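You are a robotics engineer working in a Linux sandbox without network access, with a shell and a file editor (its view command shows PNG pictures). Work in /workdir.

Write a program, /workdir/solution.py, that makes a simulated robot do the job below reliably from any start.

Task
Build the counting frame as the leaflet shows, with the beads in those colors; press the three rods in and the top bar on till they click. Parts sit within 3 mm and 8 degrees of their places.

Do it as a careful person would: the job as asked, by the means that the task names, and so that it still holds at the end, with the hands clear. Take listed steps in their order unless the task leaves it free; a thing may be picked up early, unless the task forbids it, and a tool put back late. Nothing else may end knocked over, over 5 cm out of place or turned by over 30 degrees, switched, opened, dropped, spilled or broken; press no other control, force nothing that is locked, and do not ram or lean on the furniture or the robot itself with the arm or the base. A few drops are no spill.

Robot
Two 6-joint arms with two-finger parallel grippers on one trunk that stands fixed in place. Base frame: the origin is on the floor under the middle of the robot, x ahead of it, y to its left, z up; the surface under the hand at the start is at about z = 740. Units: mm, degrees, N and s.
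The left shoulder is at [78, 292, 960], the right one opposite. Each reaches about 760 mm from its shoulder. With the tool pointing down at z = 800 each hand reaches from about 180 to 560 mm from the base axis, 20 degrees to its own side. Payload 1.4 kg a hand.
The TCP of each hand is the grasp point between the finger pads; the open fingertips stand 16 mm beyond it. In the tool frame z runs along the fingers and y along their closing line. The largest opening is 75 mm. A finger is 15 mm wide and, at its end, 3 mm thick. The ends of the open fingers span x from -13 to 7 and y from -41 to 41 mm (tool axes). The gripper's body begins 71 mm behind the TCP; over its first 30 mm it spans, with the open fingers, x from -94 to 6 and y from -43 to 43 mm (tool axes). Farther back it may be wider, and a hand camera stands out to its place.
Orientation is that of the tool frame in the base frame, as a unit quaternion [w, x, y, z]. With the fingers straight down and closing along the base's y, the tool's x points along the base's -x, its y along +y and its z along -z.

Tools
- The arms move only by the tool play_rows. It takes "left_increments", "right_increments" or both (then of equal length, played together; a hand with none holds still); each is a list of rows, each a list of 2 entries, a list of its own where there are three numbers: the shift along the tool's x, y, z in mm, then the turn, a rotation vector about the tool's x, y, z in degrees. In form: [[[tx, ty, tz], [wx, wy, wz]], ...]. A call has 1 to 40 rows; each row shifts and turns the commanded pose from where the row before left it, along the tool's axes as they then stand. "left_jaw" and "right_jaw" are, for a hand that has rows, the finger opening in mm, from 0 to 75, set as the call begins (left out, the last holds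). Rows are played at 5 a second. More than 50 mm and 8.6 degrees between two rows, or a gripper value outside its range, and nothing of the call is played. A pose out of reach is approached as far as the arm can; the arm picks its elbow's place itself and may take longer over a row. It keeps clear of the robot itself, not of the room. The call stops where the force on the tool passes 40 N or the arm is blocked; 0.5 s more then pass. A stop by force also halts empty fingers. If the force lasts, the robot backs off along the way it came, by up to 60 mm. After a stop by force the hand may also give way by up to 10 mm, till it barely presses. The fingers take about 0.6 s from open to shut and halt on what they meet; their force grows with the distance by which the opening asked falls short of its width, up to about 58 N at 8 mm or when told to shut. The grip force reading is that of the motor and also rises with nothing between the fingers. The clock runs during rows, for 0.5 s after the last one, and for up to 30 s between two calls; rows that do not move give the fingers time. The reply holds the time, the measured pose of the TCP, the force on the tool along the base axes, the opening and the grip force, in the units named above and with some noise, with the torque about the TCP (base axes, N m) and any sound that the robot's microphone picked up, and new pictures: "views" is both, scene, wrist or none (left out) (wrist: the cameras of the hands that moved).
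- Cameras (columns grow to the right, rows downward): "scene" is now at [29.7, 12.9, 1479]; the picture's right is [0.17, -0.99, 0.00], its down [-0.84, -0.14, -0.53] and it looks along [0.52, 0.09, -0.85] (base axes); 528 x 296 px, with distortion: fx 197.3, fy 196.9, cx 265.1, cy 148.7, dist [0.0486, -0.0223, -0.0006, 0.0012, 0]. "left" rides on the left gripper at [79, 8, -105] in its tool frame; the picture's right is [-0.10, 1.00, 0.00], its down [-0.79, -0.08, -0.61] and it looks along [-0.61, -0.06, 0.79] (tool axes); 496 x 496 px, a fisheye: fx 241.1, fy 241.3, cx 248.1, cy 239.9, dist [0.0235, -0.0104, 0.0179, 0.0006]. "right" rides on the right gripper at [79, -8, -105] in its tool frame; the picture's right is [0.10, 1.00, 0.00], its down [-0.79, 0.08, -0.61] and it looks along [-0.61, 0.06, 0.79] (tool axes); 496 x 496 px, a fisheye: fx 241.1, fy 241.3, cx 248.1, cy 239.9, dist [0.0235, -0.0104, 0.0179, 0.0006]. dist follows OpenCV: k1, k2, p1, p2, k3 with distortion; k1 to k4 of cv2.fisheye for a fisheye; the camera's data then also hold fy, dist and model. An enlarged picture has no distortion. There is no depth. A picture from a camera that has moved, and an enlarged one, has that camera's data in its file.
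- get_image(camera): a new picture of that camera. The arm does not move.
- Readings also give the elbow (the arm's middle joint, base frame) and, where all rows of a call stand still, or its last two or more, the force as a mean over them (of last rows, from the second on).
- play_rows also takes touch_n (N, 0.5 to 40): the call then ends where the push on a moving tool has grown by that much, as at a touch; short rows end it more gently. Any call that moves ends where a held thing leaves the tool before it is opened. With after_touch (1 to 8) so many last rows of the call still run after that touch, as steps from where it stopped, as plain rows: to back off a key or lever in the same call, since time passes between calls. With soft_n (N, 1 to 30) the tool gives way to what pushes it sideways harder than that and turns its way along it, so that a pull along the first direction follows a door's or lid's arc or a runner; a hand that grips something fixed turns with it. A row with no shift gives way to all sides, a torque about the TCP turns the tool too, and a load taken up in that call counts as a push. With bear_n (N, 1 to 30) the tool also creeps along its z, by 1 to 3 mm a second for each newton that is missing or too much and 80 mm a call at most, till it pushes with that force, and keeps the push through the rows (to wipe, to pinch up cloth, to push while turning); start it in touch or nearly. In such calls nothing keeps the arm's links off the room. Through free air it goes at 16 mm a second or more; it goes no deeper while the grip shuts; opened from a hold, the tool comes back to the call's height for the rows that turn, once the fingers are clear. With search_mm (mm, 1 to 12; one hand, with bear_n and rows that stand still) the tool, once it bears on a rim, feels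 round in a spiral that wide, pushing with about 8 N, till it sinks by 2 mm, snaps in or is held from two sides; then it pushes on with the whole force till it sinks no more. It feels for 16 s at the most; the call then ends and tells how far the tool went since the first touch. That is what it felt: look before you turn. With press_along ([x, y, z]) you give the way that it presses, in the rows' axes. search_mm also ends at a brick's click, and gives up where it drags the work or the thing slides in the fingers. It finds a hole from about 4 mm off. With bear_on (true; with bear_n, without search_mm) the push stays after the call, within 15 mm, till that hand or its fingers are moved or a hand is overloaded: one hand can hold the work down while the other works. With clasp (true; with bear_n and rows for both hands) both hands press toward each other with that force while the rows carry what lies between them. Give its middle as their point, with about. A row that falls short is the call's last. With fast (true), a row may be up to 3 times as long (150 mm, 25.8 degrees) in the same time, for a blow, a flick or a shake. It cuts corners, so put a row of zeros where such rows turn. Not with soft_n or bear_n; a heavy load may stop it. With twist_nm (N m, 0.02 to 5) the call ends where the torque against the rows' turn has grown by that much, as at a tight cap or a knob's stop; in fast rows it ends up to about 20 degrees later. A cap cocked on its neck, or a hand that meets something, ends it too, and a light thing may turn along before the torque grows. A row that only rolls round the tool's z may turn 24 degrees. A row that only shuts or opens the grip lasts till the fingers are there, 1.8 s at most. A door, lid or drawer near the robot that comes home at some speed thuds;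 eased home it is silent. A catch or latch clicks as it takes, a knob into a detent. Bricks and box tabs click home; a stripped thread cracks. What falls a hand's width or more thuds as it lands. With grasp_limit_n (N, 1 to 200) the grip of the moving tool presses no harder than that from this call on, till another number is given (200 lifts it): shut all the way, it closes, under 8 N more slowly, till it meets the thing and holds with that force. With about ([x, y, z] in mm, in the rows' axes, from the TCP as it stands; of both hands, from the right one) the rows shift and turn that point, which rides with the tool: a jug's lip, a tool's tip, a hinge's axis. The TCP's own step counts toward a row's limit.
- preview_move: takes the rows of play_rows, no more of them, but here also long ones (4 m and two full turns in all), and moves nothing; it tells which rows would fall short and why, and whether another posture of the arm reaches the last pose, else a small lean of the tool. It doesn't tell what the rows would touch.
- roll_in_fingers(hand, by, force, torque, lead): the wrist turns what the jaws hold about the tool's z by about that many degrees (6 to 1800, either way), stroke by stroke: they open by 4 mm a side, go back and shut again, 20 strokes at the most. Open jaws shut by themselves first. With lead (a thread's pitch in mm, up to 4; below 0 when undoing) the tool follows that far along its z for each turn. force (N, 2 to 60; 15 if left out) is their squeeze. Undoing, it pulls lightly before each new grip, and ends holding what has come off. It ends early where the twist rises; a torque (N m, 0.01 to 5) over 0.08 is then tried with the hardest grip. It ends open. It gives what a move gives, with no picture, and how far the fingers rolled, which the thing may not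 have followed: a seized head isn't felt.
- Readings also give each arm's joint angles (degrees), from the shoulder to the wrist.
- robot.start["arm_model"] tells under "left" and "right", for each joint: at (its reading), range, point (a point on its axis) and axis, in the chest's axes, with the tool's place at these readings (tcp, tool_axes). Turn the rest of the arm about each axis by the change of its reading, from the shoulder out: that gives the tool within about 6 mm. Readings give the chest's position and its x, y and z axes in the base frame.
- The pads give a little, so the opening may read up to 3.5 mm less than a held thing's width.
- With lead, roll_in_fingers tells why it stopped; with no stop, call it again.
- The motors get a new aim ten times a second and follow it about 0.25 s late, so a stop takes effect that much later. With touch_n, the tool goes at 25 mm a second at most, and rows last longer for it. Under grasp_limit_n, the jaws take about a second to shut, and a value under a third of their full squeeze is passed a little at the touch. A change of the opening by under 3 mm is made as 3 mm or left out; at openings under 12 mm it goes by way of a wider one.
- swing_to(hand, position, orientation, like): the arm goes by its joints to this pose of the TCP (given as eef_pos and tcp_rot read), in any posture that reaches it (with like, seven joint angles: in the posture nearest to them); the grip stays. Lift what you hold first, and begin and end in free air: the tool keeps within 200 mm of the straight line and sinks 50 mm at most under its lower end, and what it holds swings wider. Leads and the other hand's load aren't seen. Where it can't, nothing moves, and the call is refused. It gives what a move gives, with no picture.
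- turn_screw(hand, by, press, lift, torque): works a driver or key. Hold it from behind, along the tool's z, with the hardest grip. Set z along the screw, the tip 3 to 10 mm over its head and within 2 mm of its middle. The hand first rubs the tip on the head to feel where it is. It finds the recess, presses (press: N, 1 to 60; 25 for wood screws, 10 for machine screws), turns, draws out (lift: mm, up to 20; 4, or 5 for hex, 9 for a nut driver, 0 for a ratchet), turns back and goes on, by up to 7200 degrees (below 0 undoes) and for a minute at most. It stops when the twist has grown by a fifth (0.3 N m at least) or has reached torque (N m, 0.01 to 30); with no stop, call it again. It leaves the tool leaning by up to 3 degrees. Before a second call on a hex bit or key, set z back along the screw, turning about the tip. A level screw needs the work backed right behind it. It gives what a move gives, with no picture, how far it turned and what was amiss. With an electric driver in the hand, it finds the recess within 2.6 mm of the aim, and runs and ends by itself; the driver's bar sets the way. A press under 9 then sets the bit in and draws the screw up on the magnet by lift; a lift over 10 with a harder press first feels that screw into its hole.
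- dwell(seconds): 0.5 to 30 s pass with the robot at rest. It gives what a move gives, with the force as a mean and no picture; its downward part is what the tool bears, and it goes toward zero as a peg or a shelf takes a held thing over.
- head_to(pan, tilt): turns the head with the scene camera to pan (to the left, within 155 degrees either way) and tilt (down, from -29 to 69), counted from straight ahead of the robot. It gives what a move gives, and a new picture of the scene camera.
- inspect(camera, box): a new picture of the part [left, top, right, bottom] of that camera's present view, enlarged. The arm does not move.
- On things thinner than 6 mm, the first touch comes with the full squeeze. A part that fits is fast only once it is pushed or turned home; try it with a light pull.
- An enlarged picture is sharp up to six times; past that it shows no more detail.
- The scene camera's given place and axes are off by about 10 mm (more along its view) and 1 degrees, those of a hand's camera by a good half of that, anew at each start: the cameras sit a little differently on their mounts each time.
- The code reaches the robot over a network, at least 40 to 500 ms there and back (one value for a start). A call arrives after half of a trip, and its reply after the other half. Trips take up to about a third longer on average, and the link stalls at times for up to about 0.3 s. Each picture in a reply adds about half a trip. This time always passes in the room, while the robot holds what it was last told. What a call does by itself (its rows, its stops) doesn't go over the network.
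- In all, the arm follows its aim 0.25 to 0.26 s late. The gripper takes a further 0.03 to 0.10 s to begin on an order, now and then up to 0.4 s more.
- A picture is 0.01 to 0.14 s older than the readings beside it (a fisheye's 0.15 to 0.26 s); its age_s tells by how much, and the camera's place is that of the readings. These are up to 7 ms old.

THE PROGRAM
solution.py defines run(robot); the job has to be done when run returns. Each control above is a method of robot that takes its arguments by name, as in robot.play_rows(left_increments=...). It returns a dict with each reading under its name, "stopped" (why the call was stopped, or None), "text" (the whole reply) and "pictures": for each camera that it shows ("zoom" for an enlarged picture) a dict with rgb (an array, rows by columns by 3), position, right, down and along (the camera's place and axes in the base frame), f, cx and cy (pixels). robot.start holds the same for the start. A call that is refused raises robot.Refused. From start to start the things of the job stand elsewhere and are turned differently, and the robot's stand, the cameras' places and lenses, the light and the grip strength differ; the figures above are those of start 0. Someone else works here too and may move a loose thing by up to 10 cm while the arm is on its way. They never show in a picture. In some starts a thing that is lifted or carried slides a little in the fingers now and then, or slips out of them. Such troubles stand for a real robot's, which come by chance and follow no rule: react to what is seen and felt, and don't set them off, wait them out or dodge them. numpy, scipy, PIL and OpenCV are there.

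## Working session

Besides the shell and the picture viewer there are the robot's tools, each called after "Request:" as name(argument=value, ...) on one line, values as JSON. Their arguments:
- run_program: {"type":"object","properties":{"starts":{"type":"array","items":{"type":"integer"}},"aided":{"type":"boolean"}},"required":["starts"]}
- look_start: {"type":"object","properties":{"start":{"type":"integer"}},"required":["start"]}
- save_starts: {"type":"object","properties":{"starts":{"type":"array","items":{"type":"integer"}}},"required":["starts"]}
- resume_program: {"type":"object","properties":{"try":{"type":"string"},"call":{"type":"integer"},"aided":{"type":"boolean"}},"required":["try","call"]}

Start 0 reads:
t: 0.0
left_eef_pos: [280.7, 179.8, 1007.6]
left_tcp_rot: [0.0, 0.001, 1.0, -0.004]
left_force: [0.0, -0.2, 0.2]
left_moment: [-0.01, -0.01, -0.02]
left_gripper_width: 74.9
left_gripper_force: 0.0
left_joint angles: [24.1, 4.0, 0.0, 94.1, 81.6, 89.5, 24.1]
left_elbow: [95.1, 284.2, 1222.9]
right_eef_pos: [278.5, -447.2, 969.8]
right_tcp_rot: [0.0, 0.002, 1.0, -0.006]
right_force: [0.9, 0.3, -0.5]
right_moment: [-0.03, 0.02, 0.04]
right_gripper_width: 74.9
right_gripper_force: 0.0
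right_joint angles: [-29.0, 6.0, 0.0, 100.6, 73.0, 90.6, -28.8]
right_elbow: [101.9, -323.2, 1222.9]
chest position: [0.0, -0.0, 959.9]
chest axes: [[1.0, -0.0004, 0.0], [0.0004, 1.0, 0.0], [0.0, 0.0, 1.0]]
head pan, tilt: [9.7, 58.1]
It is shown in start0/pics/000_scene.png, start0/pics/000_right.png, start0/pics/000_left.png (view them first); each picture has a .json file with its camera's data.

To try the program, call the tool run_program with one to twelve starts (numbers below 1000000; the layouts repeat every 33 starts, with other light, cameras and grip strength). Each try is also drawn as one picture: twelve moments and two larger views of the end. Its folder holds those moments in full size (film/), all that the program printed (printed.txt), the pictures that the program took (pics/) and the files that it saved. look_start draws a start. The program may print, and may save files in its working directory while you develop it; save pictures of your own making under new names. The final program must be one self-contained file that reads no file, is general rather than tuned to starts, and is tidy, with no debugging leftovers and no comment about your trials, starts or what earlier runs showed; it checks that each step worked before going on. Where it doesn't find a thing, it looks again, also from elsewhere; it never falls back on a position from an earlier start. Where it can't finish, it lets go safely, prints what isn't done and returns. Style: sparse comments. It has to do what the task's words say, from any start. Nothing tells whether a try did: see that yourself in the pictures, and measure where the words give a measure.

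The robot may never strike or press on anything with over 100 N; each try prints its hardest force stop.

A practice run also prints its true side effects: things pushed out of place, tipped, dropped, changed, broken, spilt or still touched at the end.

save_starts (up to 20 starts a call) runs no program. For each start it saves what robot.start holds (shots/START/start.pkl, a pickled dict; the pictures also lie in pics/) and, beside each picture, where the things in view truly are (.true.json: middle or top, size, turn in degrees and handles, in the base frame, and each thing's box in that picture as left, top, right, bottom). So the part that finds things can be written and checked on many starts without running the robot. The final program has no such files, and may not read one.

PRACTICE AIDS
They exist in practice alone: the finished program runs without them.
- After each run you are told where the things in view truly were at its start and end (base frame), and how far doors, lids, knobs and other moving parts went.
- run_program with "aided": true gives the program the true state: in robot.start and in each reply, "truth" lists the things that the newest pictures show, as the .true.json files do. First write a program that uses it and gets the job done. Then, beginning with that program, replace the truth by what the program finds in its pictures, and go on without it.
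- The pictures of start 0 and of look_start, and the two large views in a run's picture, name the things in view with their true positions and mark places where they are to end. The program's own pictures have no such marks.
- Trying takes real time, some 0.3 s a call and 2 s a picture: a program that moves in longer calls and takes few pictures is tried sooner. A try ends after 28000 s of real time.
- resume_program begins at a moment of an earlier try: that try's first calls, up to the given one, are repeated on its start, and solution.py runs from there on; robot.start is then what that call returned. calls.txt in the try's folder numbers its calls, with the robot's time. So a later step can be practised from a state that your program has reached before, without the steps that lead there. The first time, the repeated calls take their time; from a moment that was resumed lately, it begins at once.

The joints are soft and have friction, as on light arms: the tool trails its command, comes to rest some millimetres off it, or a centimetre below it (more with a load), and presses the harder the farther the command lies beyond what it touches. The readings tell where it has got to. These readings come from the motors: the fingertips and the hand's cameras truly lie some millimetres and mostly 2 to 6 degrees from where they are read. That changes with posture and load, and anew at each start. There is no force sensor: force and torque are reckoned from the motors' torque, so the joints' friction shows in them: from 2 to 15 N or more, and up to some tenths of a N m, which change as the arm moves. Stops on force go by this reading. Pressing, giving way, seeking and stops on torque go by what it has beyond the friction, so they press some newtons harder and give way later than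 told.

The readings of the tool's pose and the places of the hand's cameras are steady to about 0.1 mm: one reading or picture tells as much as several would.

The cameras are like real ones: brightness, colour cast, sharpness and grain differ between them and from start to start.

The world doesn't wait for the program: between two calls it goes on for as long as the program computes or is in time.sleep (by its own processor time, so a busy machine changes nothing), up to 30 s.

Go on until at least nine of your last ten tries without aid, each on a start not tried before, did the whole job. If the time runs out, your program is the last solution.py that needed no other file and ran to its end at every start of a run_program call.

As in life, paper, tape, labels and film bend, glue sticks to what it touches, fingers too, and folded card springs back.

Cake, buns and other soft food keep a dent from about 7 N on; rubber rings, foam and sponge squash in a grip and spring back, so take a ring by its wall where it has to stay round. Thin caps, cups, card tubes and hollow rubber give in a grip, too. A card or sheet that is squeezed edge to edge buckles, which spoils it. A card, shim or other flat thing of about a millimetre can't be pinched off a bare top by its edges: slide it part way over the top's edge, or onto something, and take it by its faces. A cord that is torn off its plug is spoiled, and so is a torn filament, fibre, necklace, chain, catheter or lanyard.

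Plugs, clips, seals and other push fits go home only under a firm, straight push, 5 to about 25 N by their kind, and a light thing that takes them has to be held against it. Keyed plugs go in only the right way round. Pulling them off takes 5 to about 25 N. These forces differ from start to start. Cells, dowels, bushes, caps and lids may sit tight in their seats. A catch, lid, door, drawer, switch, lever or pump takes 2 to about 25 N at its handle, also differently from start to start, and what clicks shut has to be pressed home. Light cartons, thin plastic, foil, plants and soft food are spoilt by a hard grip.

```bash
cd /workdir; ls -laR . | head -50; cat start0/pics/*.json; nproc; free -g; python3 -c "import cv2, scipy, numpy; print(cv2.__version__, scipy.__version__, numpy.__version__)"; pip list 2>/dev/null
```

```text
.:
total 16
drwxr-xr-x  4 agent agent 4096 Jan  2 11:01 .
drwxr-xr-x 22 root  root  4096 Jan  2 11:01 ..
drwxr-xr-x  2 agent agent 4096 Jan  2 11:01 pics
drwxr-xr-x  3 agent agent 4096 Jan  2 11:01 start0

./pics:
total 8
drwxr-xr-x 2 agent agent 4096 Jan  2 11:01 .
drwxr-xr-x 4 agent agent 4096 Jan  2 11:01 ..

./start0:
total 12
drwxr-xr-x 3 agent agent 4096 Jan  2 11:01 .
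drwxr-xr-x 4 agent agent 4096 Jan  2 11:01 ..
drwxr-xr-x 2 agent agent 4096 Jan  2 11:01 pics

./start0/pics:
total 856
drwxr-xr-x 2 agent agent   4096 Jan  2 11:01 .
drwxr-xr-x 3 agent agent   4096 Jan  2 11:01 ..
-rw-r--r-- 1 agent agent    272 Jan  1  1970 000_left.json
-rw-r--r-- 1 agent agent 337249 Jan  1  1970 000_left.png
-rw-r--r-- 1 agent agent    274 Jan  1  1970 000_right.json
-rw-r--r-- 1 agent agent 297881 Jan  1  1970 000_right.png
-rw-r--r-- 1 agent agent    273 Jan  1  1970 000_scene.json
-rw-r--r-- 1 agent agent 216324 Jan  1  1970 000_scene.png
{"position": [200.9, 188.2, 1112.0], "right": [0.0972, 0.9952, -0.01], "down": [0.7867, -0.0707, 0.6133], "along": [0.6096, -0.0675, -0.7898], "f": 241.1, "cx": 248.1, "cy": 239.9, "fy": 241.3, "dist": [0.0235, -0.0104, 0.0179, 0.0006], "model": "fisheye", "age_s": 0.187}{"position": [199.8, -453.2, 1073.8], "right": [-0.0957, 0.9953, -0.0128], "down": [0.7868, 0.0836, 0.6114], "along": [0.6097, 0.0485, -0.7912], "f": 241.1, "cx": 248.1, "cy": 239.9, "fy": 241.3, "dist": [0.0235, -0.0104, 0.0179, 0.0006], "model": "fisheye", "age_s": 0.154}{"position": [29.7, 12.9, 1479.0], "right": [0.1678, -0.9858, 0.0], "down": [-0.8367, -0.1424, -0.5289], "along": [0.5214, 0.0887, -0.8487], "f": 197.3, "cx": 265.1, "cy": 148.7, "fy": 196.9, "dist": [0.0486, -0.0223, -0.0006, 0.0012, 0], "model": "radial", "age_s": 0.097}2
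               total        used        free      shared  buff/cache   available
Mem:               3           0           3           0           0           3
Swap:              0           0           0
4.12.0 1.16.1 2.3.5
```

View /workdir/start0/pics/000_scene.png

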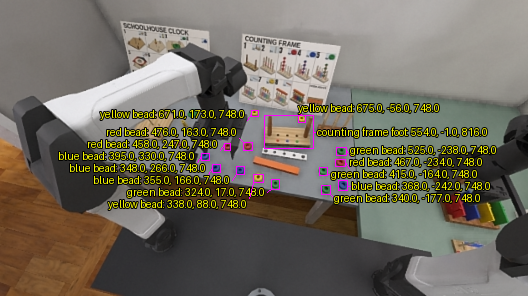

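View /workdir/start0/pics/000_right.png

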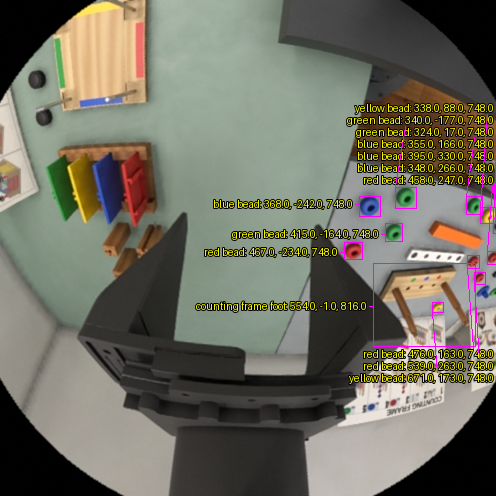

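View /workdir/start0/pics/000_left.png

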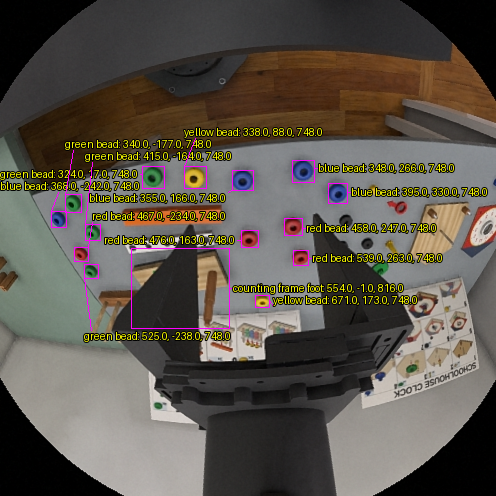

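Request:
save_starts(starts=[0,1,2,3,4,5,6,7,8,9,10,11,12,13,14,15,16,17,18,19])

```text
shots/0: start.pkl, pics/000_scene.true.json, pics/000_right.true.json, pics/000_left.true.json
shots/1: start.pkl, pics/000_scene.true.json, pics/000_right.true.json, pics/000_left.true.json
shots/2: start.pkl, pics/000_scene.true.json, pics/000_right.true.json, pics/000_left.true.json
shots/3: start.pkl, pics/000_scene.true.json, pics/000_right.true.json, pics/000_left.true.json
shots/4: start.pkl, pics/000_scene.true.json, pics/000_right.true.json, pics/000_left.true.json
shots/5: start.pkl, pics/000_scene.true.json, pics/000_right.true.json, pics/000_left.true.json
shots/6: start.pkl, pics/000_scene.true.json, pics/000_right.true.json, pics/000_left.true.json
shots/7: start.pkl, pics/000_scene.true.json, pics/000_right.true.json, pics/000_left.true.json
shots/8: start.pkl, pics/000_scene.true.json, pics/000_right.true.json, pics/000_left.true.json
shots/9: start.pkl, pics/000_scene.true.json, pics/000_right.true.json, pics/000_left.true.json
shots/10: start.pkl, pics/000_scene.true.json, pics/000_right.true.json, pics/000_left.true.json
shots/11: start.pkl, pics/000_scene.true.json, pics/000_right.true.json, pics/000_left.true.json
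shots/12: start.pkl, pics/000_scene.true.json, pics/000_right.true.json, pics/000_left.true.json
shots/13: start.pkl, pics/000_scene.true.json, pics/000_right.true.json, pics/000_left.true.json
shots/14: start.pkl, pics/000_scene.true.json, pics/000_right.true.json, pics/000_left.true.json
shots/15: start.pkl, pics/000_scene.true.json, pics/000_right.true.json, pics/000_left.true.json
shots/16: start.pkl, pics/000_scene.true.json, pics/000_right.true.json, pics/000_left.true.json
shots/17: start.pkl, pics/000_scene.true.json, pics/000_right.true.json, pics/000_left.true.json
shots/18: start.pkl, pics/000_scene.true.json, pics/000_right.true.json, pics/000_left.true.json
shots/19: start.pkl, pics/000_scene.true.json, pics/000_right.true.json, pics/000_left.true.json
```

Request:
look_start(start=1)

```text
t: 0.0
left_eef_pos: [254.0, 95.9, 1021.4]
left_tcp_rot: [-0.002, 0.003, 1.0, -0.004]
left_force: [-0.4, 0.1, 0.5]
left_moment: [0.0, 0.0, -0.03]
left_gripper_width: 75.0
left_gripper_force: 0.0
left_joint angles: [40.3, 9.6, 0.0, 84.8, 85.5, 89.5, 40.1]
left_elbow: [108.9, 258.0, 1220.1]
right_eef_pos: [339.5, -199.2, 970.8]
right_tcp_rot: [0.0, 0.0, 1.0, 0.004]
right_force: [-0.1, 0.5, 0.2]
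right_moment: [0.02, -0.02, 0.01]
right_gripper_width: 75.0
right_gripper_force: 0.0
right_joint angles: [17.1, 14.6, 0.0, 90.2, 75.1, 89.6, 17.1]
right_elbow: [143.0, -274.9, 1214.8]
chest position: [-0.0, 0.0, 960.0]
chest axes: [[1.0, -0.0004, 0.0], [0.0004, 1.0, 0.0], [0.0, 0.0, 1.0]]
head pan, tilt: [-9.1, 60.0]
pictures: runs/002_start1/pics/000_scene.png, runs/002_start1/pics/000_right.png, runs/002_start1/pics/000_left.png
```

```bash
cd /workdir; cat shots/0/pics/000_scene.true.json; echo; python3 -c "
import pickle
d=pickle.load(open('shots/0/start.pkl','rb'))
for k,v in d.items():
    if k=='pictures':
        for c,p in v.items(): print(c,{a:(b if a!='rgb' else b.shape) for a,b in p.items()})
    else: print(k,':',v)
"; ls shots/0/pics runs/*/*
```

```text
{"time_s": 0.0, "things": [{"name": "counting frame foot", "centre": [554.0, -1.0, 816.0], "size": [200.0, 90.0, 152.0], "yaw": -83.0, "tilt": 0, "foot_top_z": [740.0, 892.0], "box": [264, 115, 313, 148]}, {"name": "red bead", "centre": [458.0, 247.0, 748.0], "size": [34.0, 34.0, 16.0], "yaw": 142.0, "tilt": 0, "foot_top_z": [740.0, 756.0], "box": [224, 143, 230, 150]}, {"name": "red bead", "centre": [476.0, 163.0, 748.0], "size": [34.0, 34.0, 16.0], "yaw": 104.0, "tilt": 0, "foot_top_z": [740.0, 756.0], "box": [243, 142, 252, 150]}, {"name": "red bead", "centre": [467.0, -234.0, 748.0], "size": [34.0, 34.0, 16.0], "yaw": -144.0, "tilt": 0, "foot_top_z": [740.0, 756.0], "box": [335, 159, 345, 166]}, {"name": "red bead", "centre": [539.0, 263.0, 748.0], "size": [34.0, 34.0, 16.0], "yaw": -167.0, "tilt": 0, "foot_top_z": [740.0, 756.0]}, {"name": "blue bead", "centre": [348.0, 266.0, 748.0], "size": [34.0, 34.0, 16.0], "yaw": 99.0, "tilt": 0, "foot_top_z": [740.0, 756.0], "box": [212, 164, 220, 172]}, {"name":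 "blue bead", "centre": [368.0, -242.0, 748.0], "size": [34.0, 34.0, 16.0], "yaw": 130.0, "tilt": 0, "foot_top_z": [740.0, 756.0], "box": [338, 180, 347, 190]}, {"name": "blue bead", "centre": [395.0, 330.0, 748.0], "size": [34.0, 34.0, 16.0], "yaw": 119.0, "tilt": 0, "foot_top_z": [740.0, 756.0], "box": [201, 153, 209, 160]}, {"name": "blue bead", "centre": [355.0, 166.0, 748.0], "size": [34.0, 34.0, 16.0], "yaw": 140.0, "tilt": 0, "foot_top_z": [740.0, 756.0], "box": [236, 166, 244, 174]}, {"name": "green bead", "centre": [324.0, 17.0, 748.0], "size": [34.0, 34.0, 16.0], "yaw": 152.0, "tilt": 0, "foot_top_z": [740.0, 756.0], "box": [271, 179, 279, 189]}, {"name": "green bead", "centre": [415.0, -164.0, 748.0], "size": [34.0, 34.0, 16.0], "yaw": 47.0, "tilt": 0, "foot_top_z": [740.0, 756.0], "box": [319, 167, 327, 175]}, {"name": "green bead", "centre": [525.0, -238.0, 748.0], "size": [34.0, 34.0, 16.0], "yaw": -179.0, "tilt": 0, "foot_top_z": [740.0, 756.0], "box": [336, 147, 346, 155]}, {"name": "green bead", "centre": [340.0, -177.0, 748.0], "size": [34.0, 34.0, 16.0], "yaw": 151.0, "tilt": 0, "foot_top_z": [740.0, 756.0], "box": [321, 185, 330, 194]}, {"name": "yellow bead", "centre": [675.0, -56.0, 748.0], "size": [34.0, 34.0, 16.0], "yaw": -36.0, "tilt": 0, "foot_top_z": [740.0, 756.0], "box": [298, 115, 305, 122]}, {"name": "yellow bead", "centre": [338.0, 88.0, 748.0], "size": [34.0, 34.0, 16.0], "yaw": -169.0, "tilt": 0, "foot_top_z": [740.0, 756.0], "box": [253, 174, 263, 182]}, {"name": "yellow bead", "centre": [671.0, 173.0, 748.0], "size": [34.0, 34.0, 16.0], "yaw": 24.0, "tilt": 0, "foot_top_z": [740.0, 756.0], "box": [251, 110, 258, 116]}]}
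stopped : None
text : t: 0.0
left_eef_pos: [280.7, 179.8, 1007.6]
left_tcp_rot: [0.0, 0.001, 1.0, -0.004]
left_force: [0.0, -0.2, 0.2]
left_moment: [-0.01, -0.01, -0.02]
left_gripper_width: 74.9
left_gripper_force: 0.0
left_joint angles: [24.1, 4.0, 0.0, 94.1, 81.6, 89.5, 24.1]
left_elbow: [95.1, 284.2, 1222.9]
right_eef_pos: [278.5, -447.2, 969.8]
right_tcp_rot: [0.0, 0.002, 1.0, -0.006]
right_force: [0.9, 0.3, -0.5]
right_moment: [-0.03, 0.02, 0.04]
right_gripper_width: 74.9
right_gripper_force: 0.0
right_joint angles: [-29.0, 6.0, 0.0, 100.6, 73.0, 90.6, -28.8]
right_elbow: [101.9, -323.2, 1222.9]
chest position: [0.0, -0.0, 959.9]
chest axes: [[1.0, -0.0004, 0.0], [0.0004, 1.0, 0.0], [0.0, 0.0, 1.0]]
head pan, tilt: [9.7, 58.1]
t : 0.0
left_eef_pos : [280.7, 179.8, 1007.6]
left_tcp_rot : [0.0, 0.001, 1.0, -0.004]
left_force : [0.0, -0.2, 0.2]
left_moment : [-0.01, -0.01, -0.02]
left_gripper_width : 74.9
left_gripper_force : 0.0
left_joint angles : [24.1, 4.0, 0.0, 94.1, 81.6, 89.5, 24.1]
left_elbow : [95.1, 284.2, 1222.9]
right_eef_pos : [278.5, -447.2, 969.8]
right_tcp_rot : [0.0, 0.002, 1.0, -0.006]
right_force : [0.9, 0.3, -0.5]
right_moment : [-0.03, 0.02, 0.04]
right_gripper_width : 74.9
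right_gripper_force : 0.0
right_joint angles : [-29.0, 6.0, 0.0, 100.6, 73.0, 90.6, -28.8]
right_elbow : [101.9, -323.2, 1222.9]
chest position : [0.0, -0.0, 959.9]
chest axes : [[1.0, -0.0004, 0.0], [0.0004, 1.0, 0.0], [0.0, 0.0, 1.0]]
head pan, tilt : [9.7, 58.1]
scene {'position': array([  29.7,   12.9, 1479. ]), 'right': array([ 0.1678, -0.9858,  0.    ]), 'down': array([-0.8367, -0.1424, -0.5289]), 'along': array([ 0.5214,  0.0887, -0.8487]), 'f': 197.3, 'cx': 265.1, 'cy': 148.7, 'fy': 196.9, 'dist': array([ 0.0486, -0.0223, -0.0006,  0.0012,  0.    ]), 'model': 'radial', 'age_s': 0.097, 'rgb': (296, 528, 3)}
right {'position': array([ 199.8, -453.2, 1073.8]), 'right': array([-0.0957,  0.9953, -0.0128]), 'down': array([0.7868, 0.0836, 0.6114]), 'along': array([ 0.6097,  0.0485, -0.7912]), 'f': 241.1, 'cx': 248.1, 'cy': 239.9, 'fy': 241.3, 'dist': array([ 0.0235, -0.0104,  0.0179,  0.0006]), 'model': 'fisheye', 'age_s': 0.154, 'rgb': (496, 496, 3)}
left {'position': array([ 200.9,  188.2, 1112. ]), 'right': array([ 0.0972,  0.9952, -0.01  ]), 'down': array([ 0.7867, -0.0707,  0.6133]), 'along': array([ 0.6096, -0.0675, -0.7898]), 'f': 241.1, 'cx': 248.1, 'cy': 239.9, 'fy': 241.3, 'dist': array([ 0.0235, -0.0104,  0.0179,  0.0006]), 'model': 'fisheye', 'age_s': 0.187, 'rgb': (496, 496, 3)}
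arm_model : {'left': {'at': [24.14, 4.02, 0.0, 94.11, 81.62, 89.52, 24.07], 'range': [[-148.0, 173.0], [-88.0, 118.0], [0.0, 0.0], [2.0, 175.0], [-88.0, 88.0], [2.0, 178.0], [-118.0, 118.0]], 'point': [[60.0, 300.0, -40.9], [78.2, 291.8, 0.0], [78.2, 291.8, 0.0], [95.1, 284.2, 263.4], [324.2, 181.6, 288.1], [360.5, 165.3, 214.3], [324.5, 181.1, 178.8]], 'axis': [[0.0, 0.0, -1.0], [0.4089, 0.9126, 0.0], [0.0, 0.0, 0.0], [0.4089, 0.9126, 0.0], [0.4089, 0.9126, 0.0], [0.9126, -0.4089, 0.0044], [-0.0006, 0.0094, 1.0]], 'slides': [False, False, False, False, False, False, False], 'tcp': [280.6, 180.0, 47.8], 'tool_axes': [[-1.0, 0.0012, -0.0006], [0.0012, 1.0, -0.0094], [0.0006, -0.0094, -1.0]]}, 'right': {'at': [-28.96, 6.01, 0.0, 100.59, 73.02, 90.59, -28.78], 'range': [[-148.0, 173.0], [-88.0, 118.0], [0.0, 0.0], [2.0, 175.0], [-88.0, 88.0], [2.0, 178.0], [-118.0, 118.0]], 'point': [[60.0, -300.0, -40.9], [77.5, -309.7, 0.0], [77.5, -309.7, 0.0], [101.7, -323.1, 262.5], [322.2, -445.0, 250.0], [357.1, -464.4, 176.3], [322.6, -445.7, 140.7]], 'axis': [[0.0, 0.0, 1.0], [0.4841, 0.875, 0.0], [0.0, 0.0, 0.0], [0.4841, 0.875, 0.0], [0.4841, 0.875, 0.0], [-0.875, 0.4841, -0.0065], [0.0007, -0.0121, -0.9999]], 'slides': [False, False, False, False, False, False, False], 'tcp': [278.7, -447.2, 9.7], 'tool_axes': [[-1.0, 0.0031, -0.0007], [0.0031, 0.9999, -0.0121], [0.0007, -0.0121, -0.9999]]}}
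runs/002_start1/pics:
000_left.json
000_left.png
000_right.json
000_right.png
000_scene.json
000_scene.png

shots/0/pics:
000_left.json
000_left.png
000_left.true.json
000_right.json
000_right.png
000_right.true.json
000_scene.json
000_scene.png
000_scene.true.json
```

```bash
cd /workdir; mkdir -p tmp; python3 -c "
import cv2,numpy as np
ims=[cv2.imread(f'shots/{i}/pics/000_scene.png') for i in range(12)]
m=np.vstack([np.hstack(ims[i*3:i*3+3]) for i in range(4)])
cv2.imwrite('tmp/m.png',m)
a=cv2.resize(ims[0][20:220,170:380],None,fx=5,fy=5,interpolation=cv2.INTER_CUBIC)
cv2.imwrite('tmp/a.png',a)
"
```

```text
(no output)
```

View /workdir/tmp/m.png

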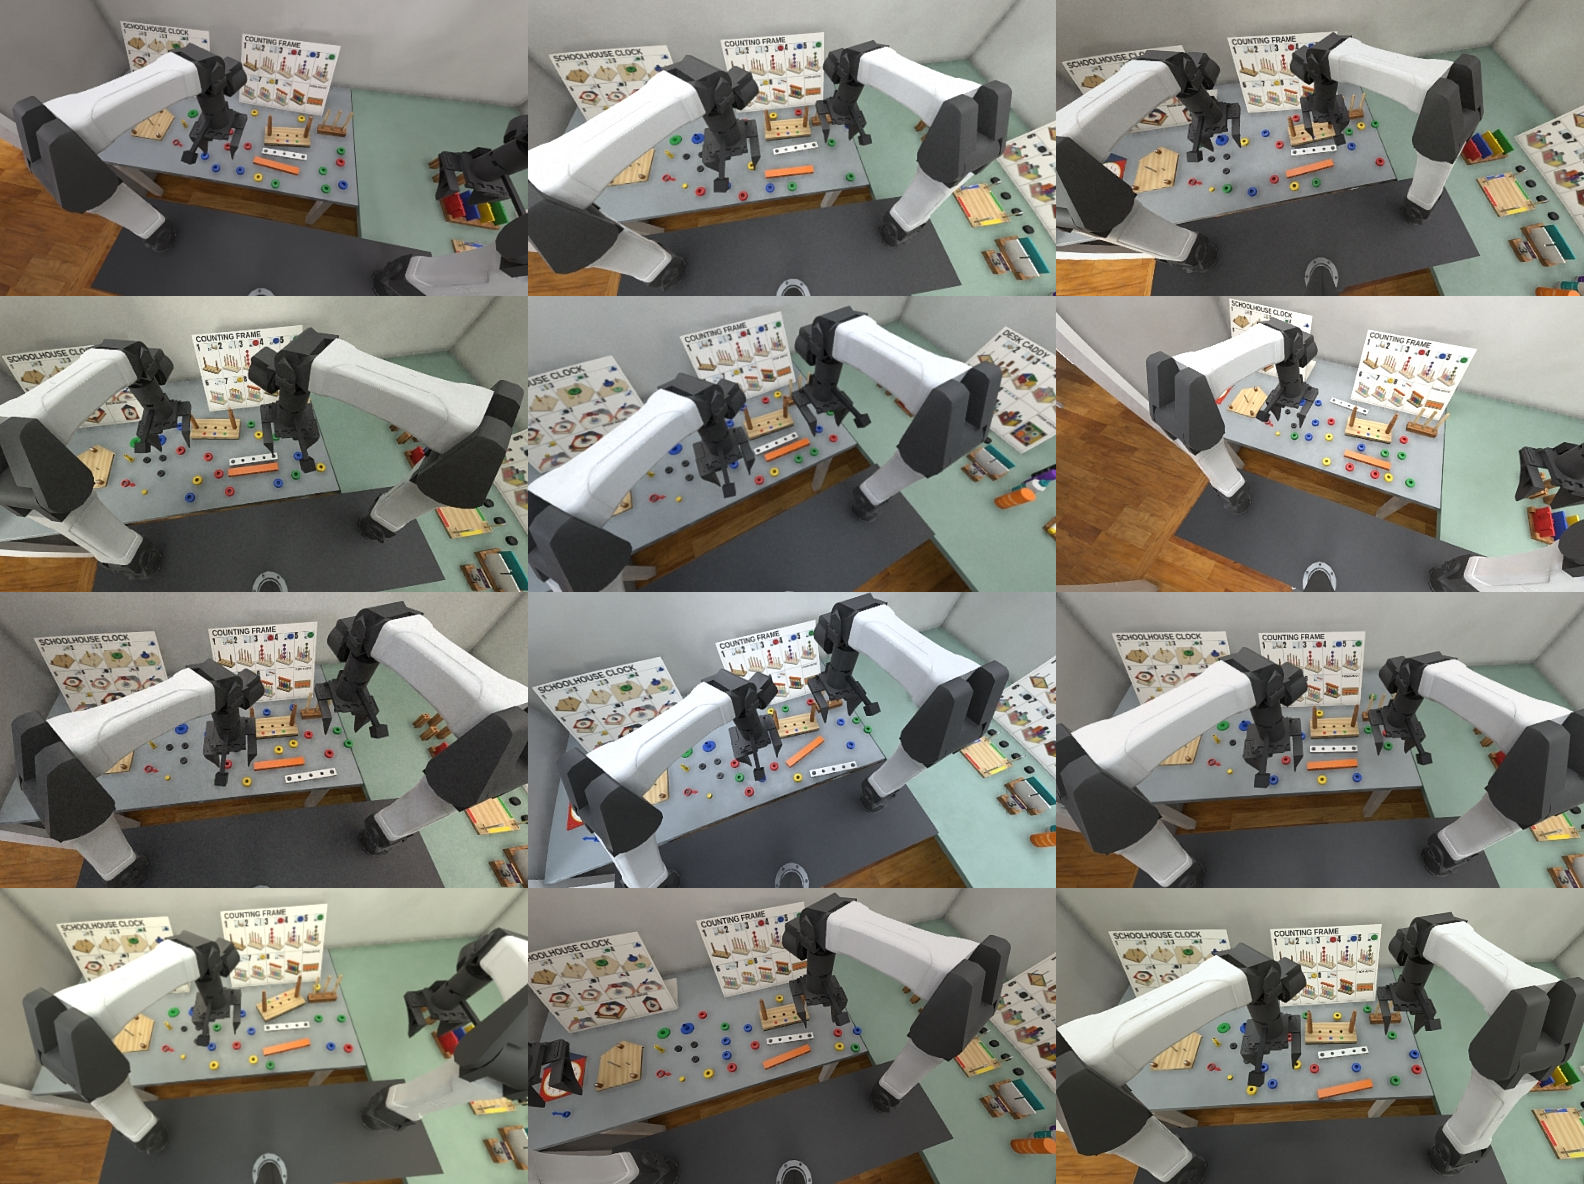

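View /workdir/tmp/a.png

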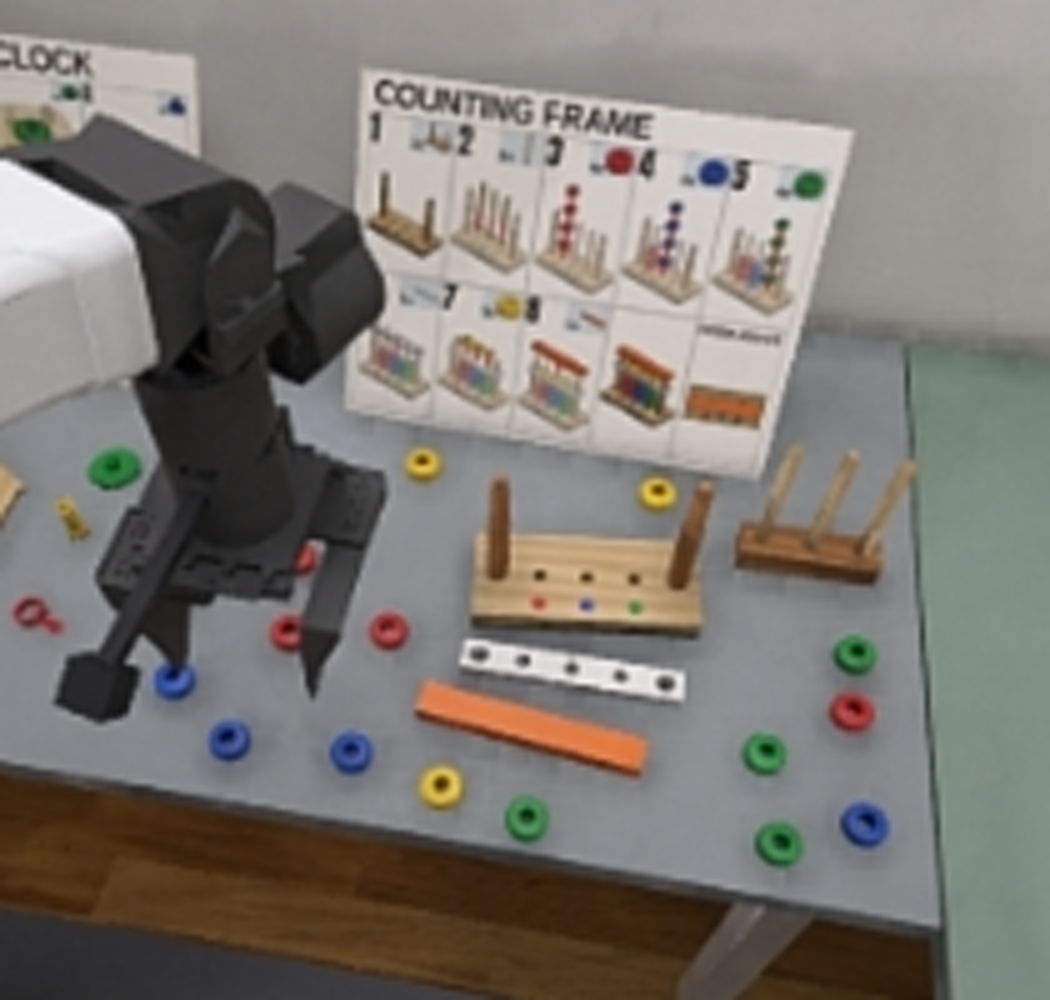

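```bash
cd /workdir; cat > solution.py <<'E'
def run(robot):
    print([a for a in dir(robot) if not a.startswith('_')])
    print(robot.start.get('truth'))
    r=robot.inspect(camera='scene', box=[235,28,345,120])
    print(r['text']); print({k:v for k,v in r['pictures']['zoom'].items() if k!='rgb'}, r['pictures']['zoom']['rgb'].shape)
    r=robot.inspect(camera='scene', box=[238,38,293,80])
    r=robot.inspect(camera='scene', box=[285,42,340,86])
    r=robot.inspect(camera='scene', box=[236,72,291,112])
    r=robot.inspect(camera='scene', box=[280,76,335,118])
    r=robot.inspect(camera='scene', box=[250,105,360,180])
    print({k:v for k,v in r['pictures']['zoom'].items() if k!='rgb'}, r['pictures']['zoom']['rgb'].shape)
    r=robot.inspect(camera='scene', box=[310,105,360,145])
    r=robot.inspect(camera='scene', box=[260,110,316,152])
    print(r['text'])
    r=robot.inspect(camera='left', box=[150,140,350,340])
    print({k:v for k,v in r['pictures']['zoom'].items() if k!='rgb'}, r['pictures']['zoom']['rgb'].shape)
    print(r['text'])
    print(r.keys())
E
```

```text
(no output)
```

Request:
run_program(starts=[0], aided=true)

```text
start 0: the program ran to its end; ended at 4 s after 9 calls; force stops 0; side effects: none; picture: runs/003_start0/film.png
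truly, at the start (base frame, mm): counting frame foot middle [554.0, -1.0, 816.0], turned -83.0 degrees; red bead middle [458.0, 247.0, 748.0], turned 142.0 degrees; red bead middle [476.0, 163.0, 748.0], turned 104.0 degrees; red bead middle [467.0, -234.0, 748.0], turned -144.0 degrees; red bead middle [539.0, 263.0, 748.0], turned -167.0 degrees; blue bead middle [348.0, 266.0, 748.0], turned 99.0 degrees; blue bead middle [368.0, -242.0, 748.0], turned 130.0 degrees; blue bead middle [395.0, 330.0, 748.0], turned 119.0 degrees; blue bead middle [355.0, 166.0, 748.0], turned 140.0 degrees; green bead middle [324.0, 17.0, 748.0], turned 152.0 degrees; green bead middle [415.0, -164.0, 748.0], turned 47.0 degrees; green bead middle [525.0, -238.0, 748.0], turned -179.0 degrees; green bead middle [340.0, -177.0, 748.0], turned 151.0 degrees; yellow bead middle [675.0, -56.0, 748.0], turned -36.0 degrees; yellow bead middle [338.0, 88.0, 748.0], turned -169.0 degrees; yellow bead middle [671.0, 173.0, 748.0], turned 24.0 degrees
truly, at the end (base frame, mm): counting frame foot middle [554.0, -1.0, 816.0], turned -83.0 degrees; red bead middle [458.0, 247.0, 748.0], turned 142.0 degrees; red bead middle [476.0, 163.0, 748.0], turned 104.0 degrees; red bead middle [467.0, -234.0, 748.0], turned -144.0 degrees; red bead middle [539.0, 263.0, 748.0], turned -167.0 degrees; blue bead middle [348.0, 266.0, 748.0], turned 99.0 degrees; blue bead middle [368.0, -242.0, 748.0], turned 130.0 degrees; blue bead middle [395.0, 330.0, 748.0], turned 119.0 degrees; blue bead middle [355.0, 166.0, 748.0], turned 140.0 degrees; green bead middle [324.0, 17.0, 748.0], turned 152.0 degrees; green bead middle [415.0, -164.0, 748.0], turned 47.0 degrees; green bead middle [525.0,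 -238.0, 748.0], turned -179.0 degrees; green bead middle [340.0, -177.0, 748.0], turned 151.0 degrees; yellow bead middle [675.0, -56.0, 748.0], turned -36.0 degrees; yellow bead middle [338.0, 88.0, 748.0], turned -169.0 degrees; yellow bead middle [671.0, 173.0, 748.0], turned 24.0 degrees
'centre': [348.0, 266.0, 748.0], 'size': [34.0, 34.0, 16.0], 'yaw': 99.0, 'tilt': 0, 'foot_top_z': [740.0, 756.0]}, {'name': 'blue bead', 'centre': [368.0, -242.0, 748.0], 'size': [34.0, 34.0, 16.0], 'yaw': 130.0, 'tilt': 0, 'foot_top_z': [740.0, 756.0]}, {'name': 'blue bead', 'centre': [395.0, 330.0, 748.0], 'size': [34.0, 34.0, 16.0], 'yaw': 119.0, 'tilt': 0, 'foot_top_z': [740.0, 756.0]}, {'name': 'blue bead', 'centre': [355.0, 166.0, 748.0], 'size': [34.0, 34.0, 16.0], 'yaw': 140.0, 'tilt': 0, 'foot_top_z': [740.0, 756.0]}, {'name': 'green bead', 'centre': [324.0, 17.0, 748.0], 'size': [34.0, 34.0, 16.0], 'yaw': 152.0, 'tilt': 0, 'foot_top_z': [740.0, 756.0]}, {'name': 'green bead', 'centre': [415.0, -164.0, 748.0], 'size': [34.0, 34.0, 16.0], 'yaw': 47.0, 'tilt': 0, 'foot_top_z': [740.0, 756.0]}, {'name': 'green bead', 'centre': [525.0, -238.0, 748.0], 'size': [34.0, 34.0, 16.0], 'yaw': -179.0, 'tilt': 0, 'foot_top_z': [740.0, 756.0]}, {'name': 'green bead', 'centre': [340.0, -177.0, 748.0], 'size': [34.0, 34.0, 16.0], 'yaw': 151.0, 'tilt': 0, 'foot_top_z': [740.0, 756.0]}, {'name': 'yellow bead', 'centre': [675.0, -56.0, 748.0], 'size': [34.0, 34.0, 16.0], 'yaw': -36.0, 'tilt': 0, 'foot_top_z': [740.0, 756.0]}, {'name': 'yellow bead', 'centre': [338.0, 88.0, 748.0], 'size': [34.0, 34.0, 16.0], 'yaw': -169.0, 'tilt': 0, 'foot_top_z': [740.0, 756.0]}, {'name': 'yellow bead', 'centre': [671.0, 173.0, 748.0], 'size': [34.0, 34.0, 16.0], 'yaw': 24.0, 'tilt': 0, 'foot_top_z': [740.0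, 756.0]}]
3.27 times; it has an f, cx and cy of its own
{'position': array([  29.7,   12.9, 1479. ]), 'right': array([ 0.1682, -0.9858,  0.    ]), 'down': array([-0.8366, -0.1427, -0.5289]), 'along': array([ 0.5214,  0.089 , -0.8487]), 'f': 645.4, 'cx': 183.7, 'cy': 389.3, 'age_s': 0.11} (296, 528, 3)
{'position': array([  29.7,   12.9, 1479. ]), 'right': array([ 0.1682, -0.9858,  0.    ]), 'down': array([-0.8366, -0.1427, -0.5289]), 'along': array([ 0.5214,  0.0889, -0.8487]), 'f': 779.0, 'cx': 108.6, 'cy': 172.5, 'age_s': 0.104} (296, 528, 3)
7.05 times; it has an f, cx and cy of its own
{'position': array([ 200.9,  188.4, 1112. ]), 'right': array([ 0.0961,  0.9953, -0.0102]), 'down': array([ 0.7868, -0.0697,  0.6133]), 'along': array([ 0.6097, -0.067 , -0.7898]), 'f': 531.8, 'cx': 242.6, 'cy': 247.5, 'age_s': 0.173} (496, 496, 3)
2.21 times; it has an f, cx and cy of its own
dict_keys(['stopped', 'text', '2.21 times; it has an f, cx and cy of its own', 'truth', 'pictures'])
```

```bash
cd /workdir; ls -R runs/003_start0; cat runs/003_start0/calls.txt; head -c 600 runs/003_start0/printed.txt; cd runs/003_start0/pics; python3 -c "
import cv2,numpy as np,glob
f=sorted(glob.glob('*zoom*.png'))
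print(f)
ims=[cv2.resize(cv2.imread(x),None,fx=1.6,fy=1.6,interpolation=cv2.INTER_CUBIC) for x in f[:8]]
cv2.imwrite('/workdir/tmp/m.png',np.vstack([np.hstack(ims[1:3]),np.hstack(ims[3:5])]))
cv2.imwrite('/workdir/tmp/a.png',np.vstack([np.hstack([ims[0],ims[5]]),np.hstack(ims[6:8])]))
"
```

```text
runs/003_start0:
calls.txt
film
film.png
pics
printed.txt
solution.py

runs/003_start0/film:
00_0s.png
01_0s.png
02_0s.png
03_0s.png
04_0s.png
05_0s.png
06_4s.png
07_4s.png
08_4s.png
09_4s.png
10_4s.png
11_4s.png

runs/003_start0/pics:
000_left.json
000_left.png
000_right.json
000_right.png
000_scene.json
000_scene.png
001_zoom.json
001_zoom.png
002_zoom.json
002_zoom.png
003_zoom.json
003_zoom.png
004_zoom.json
004_zoom.png
005_zoom.json
005_zoom.png
006_zoom.json
006_zoom.png
007_zoom.json
007_zoom.png
008_zoom.json
008_zoom.png
009_zoom.json
009_zoom.png
1 0.2 s inspect
2 0.6 s inspect
3 1.1 s inspect
4 1.6 s inspect
5 2.0 s inspect
6 2.5 s inspect
7 2.9 s inspect
8 3.3 s inspect
9 3.8 s inspect
['Refused', 'start']
[{'name': 'counting frame foot', 'centre': [554.0, -1.0, 816.0], 'size': [200.0, 90.0, 152.0], 'yaw': -83.0, 'tilt': 0, 'foot_top_z': [740.0, 892.0]}, {'name': 'red bead', 'centre': [458.0, 247.0, 748.0], 'size': [34.0, 34.0, 16.0], 'yaw': 142.0, 'tilt': 0, 'foot_top_z': [740.0, 756.0]}, {'name': 'red bead', 'centre': [476.0, 163.0, 748.0], 'size': [34.0, 34.0, 16.0], 'yaw': 104.0, 'tilt': 0, 'foot_top_z': [740.0, 756.0]}, {'name': 'red bead', 'centre': [467.0, -234.0, 748.0], 'size': [34.0, 34.0, 16.0], 'yaw': -144.0, 'tilt': 0, 'foot_top_z': [740.0, 756.0]}, {'name': 're['001_zoom.png', '002_zoom.png', '003_zoom.png', '004_zoom.png', '005_zoom.png', '006_zoom.png', '007_zoom.png', '008_zoom.png', '009_zoom.png']
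```

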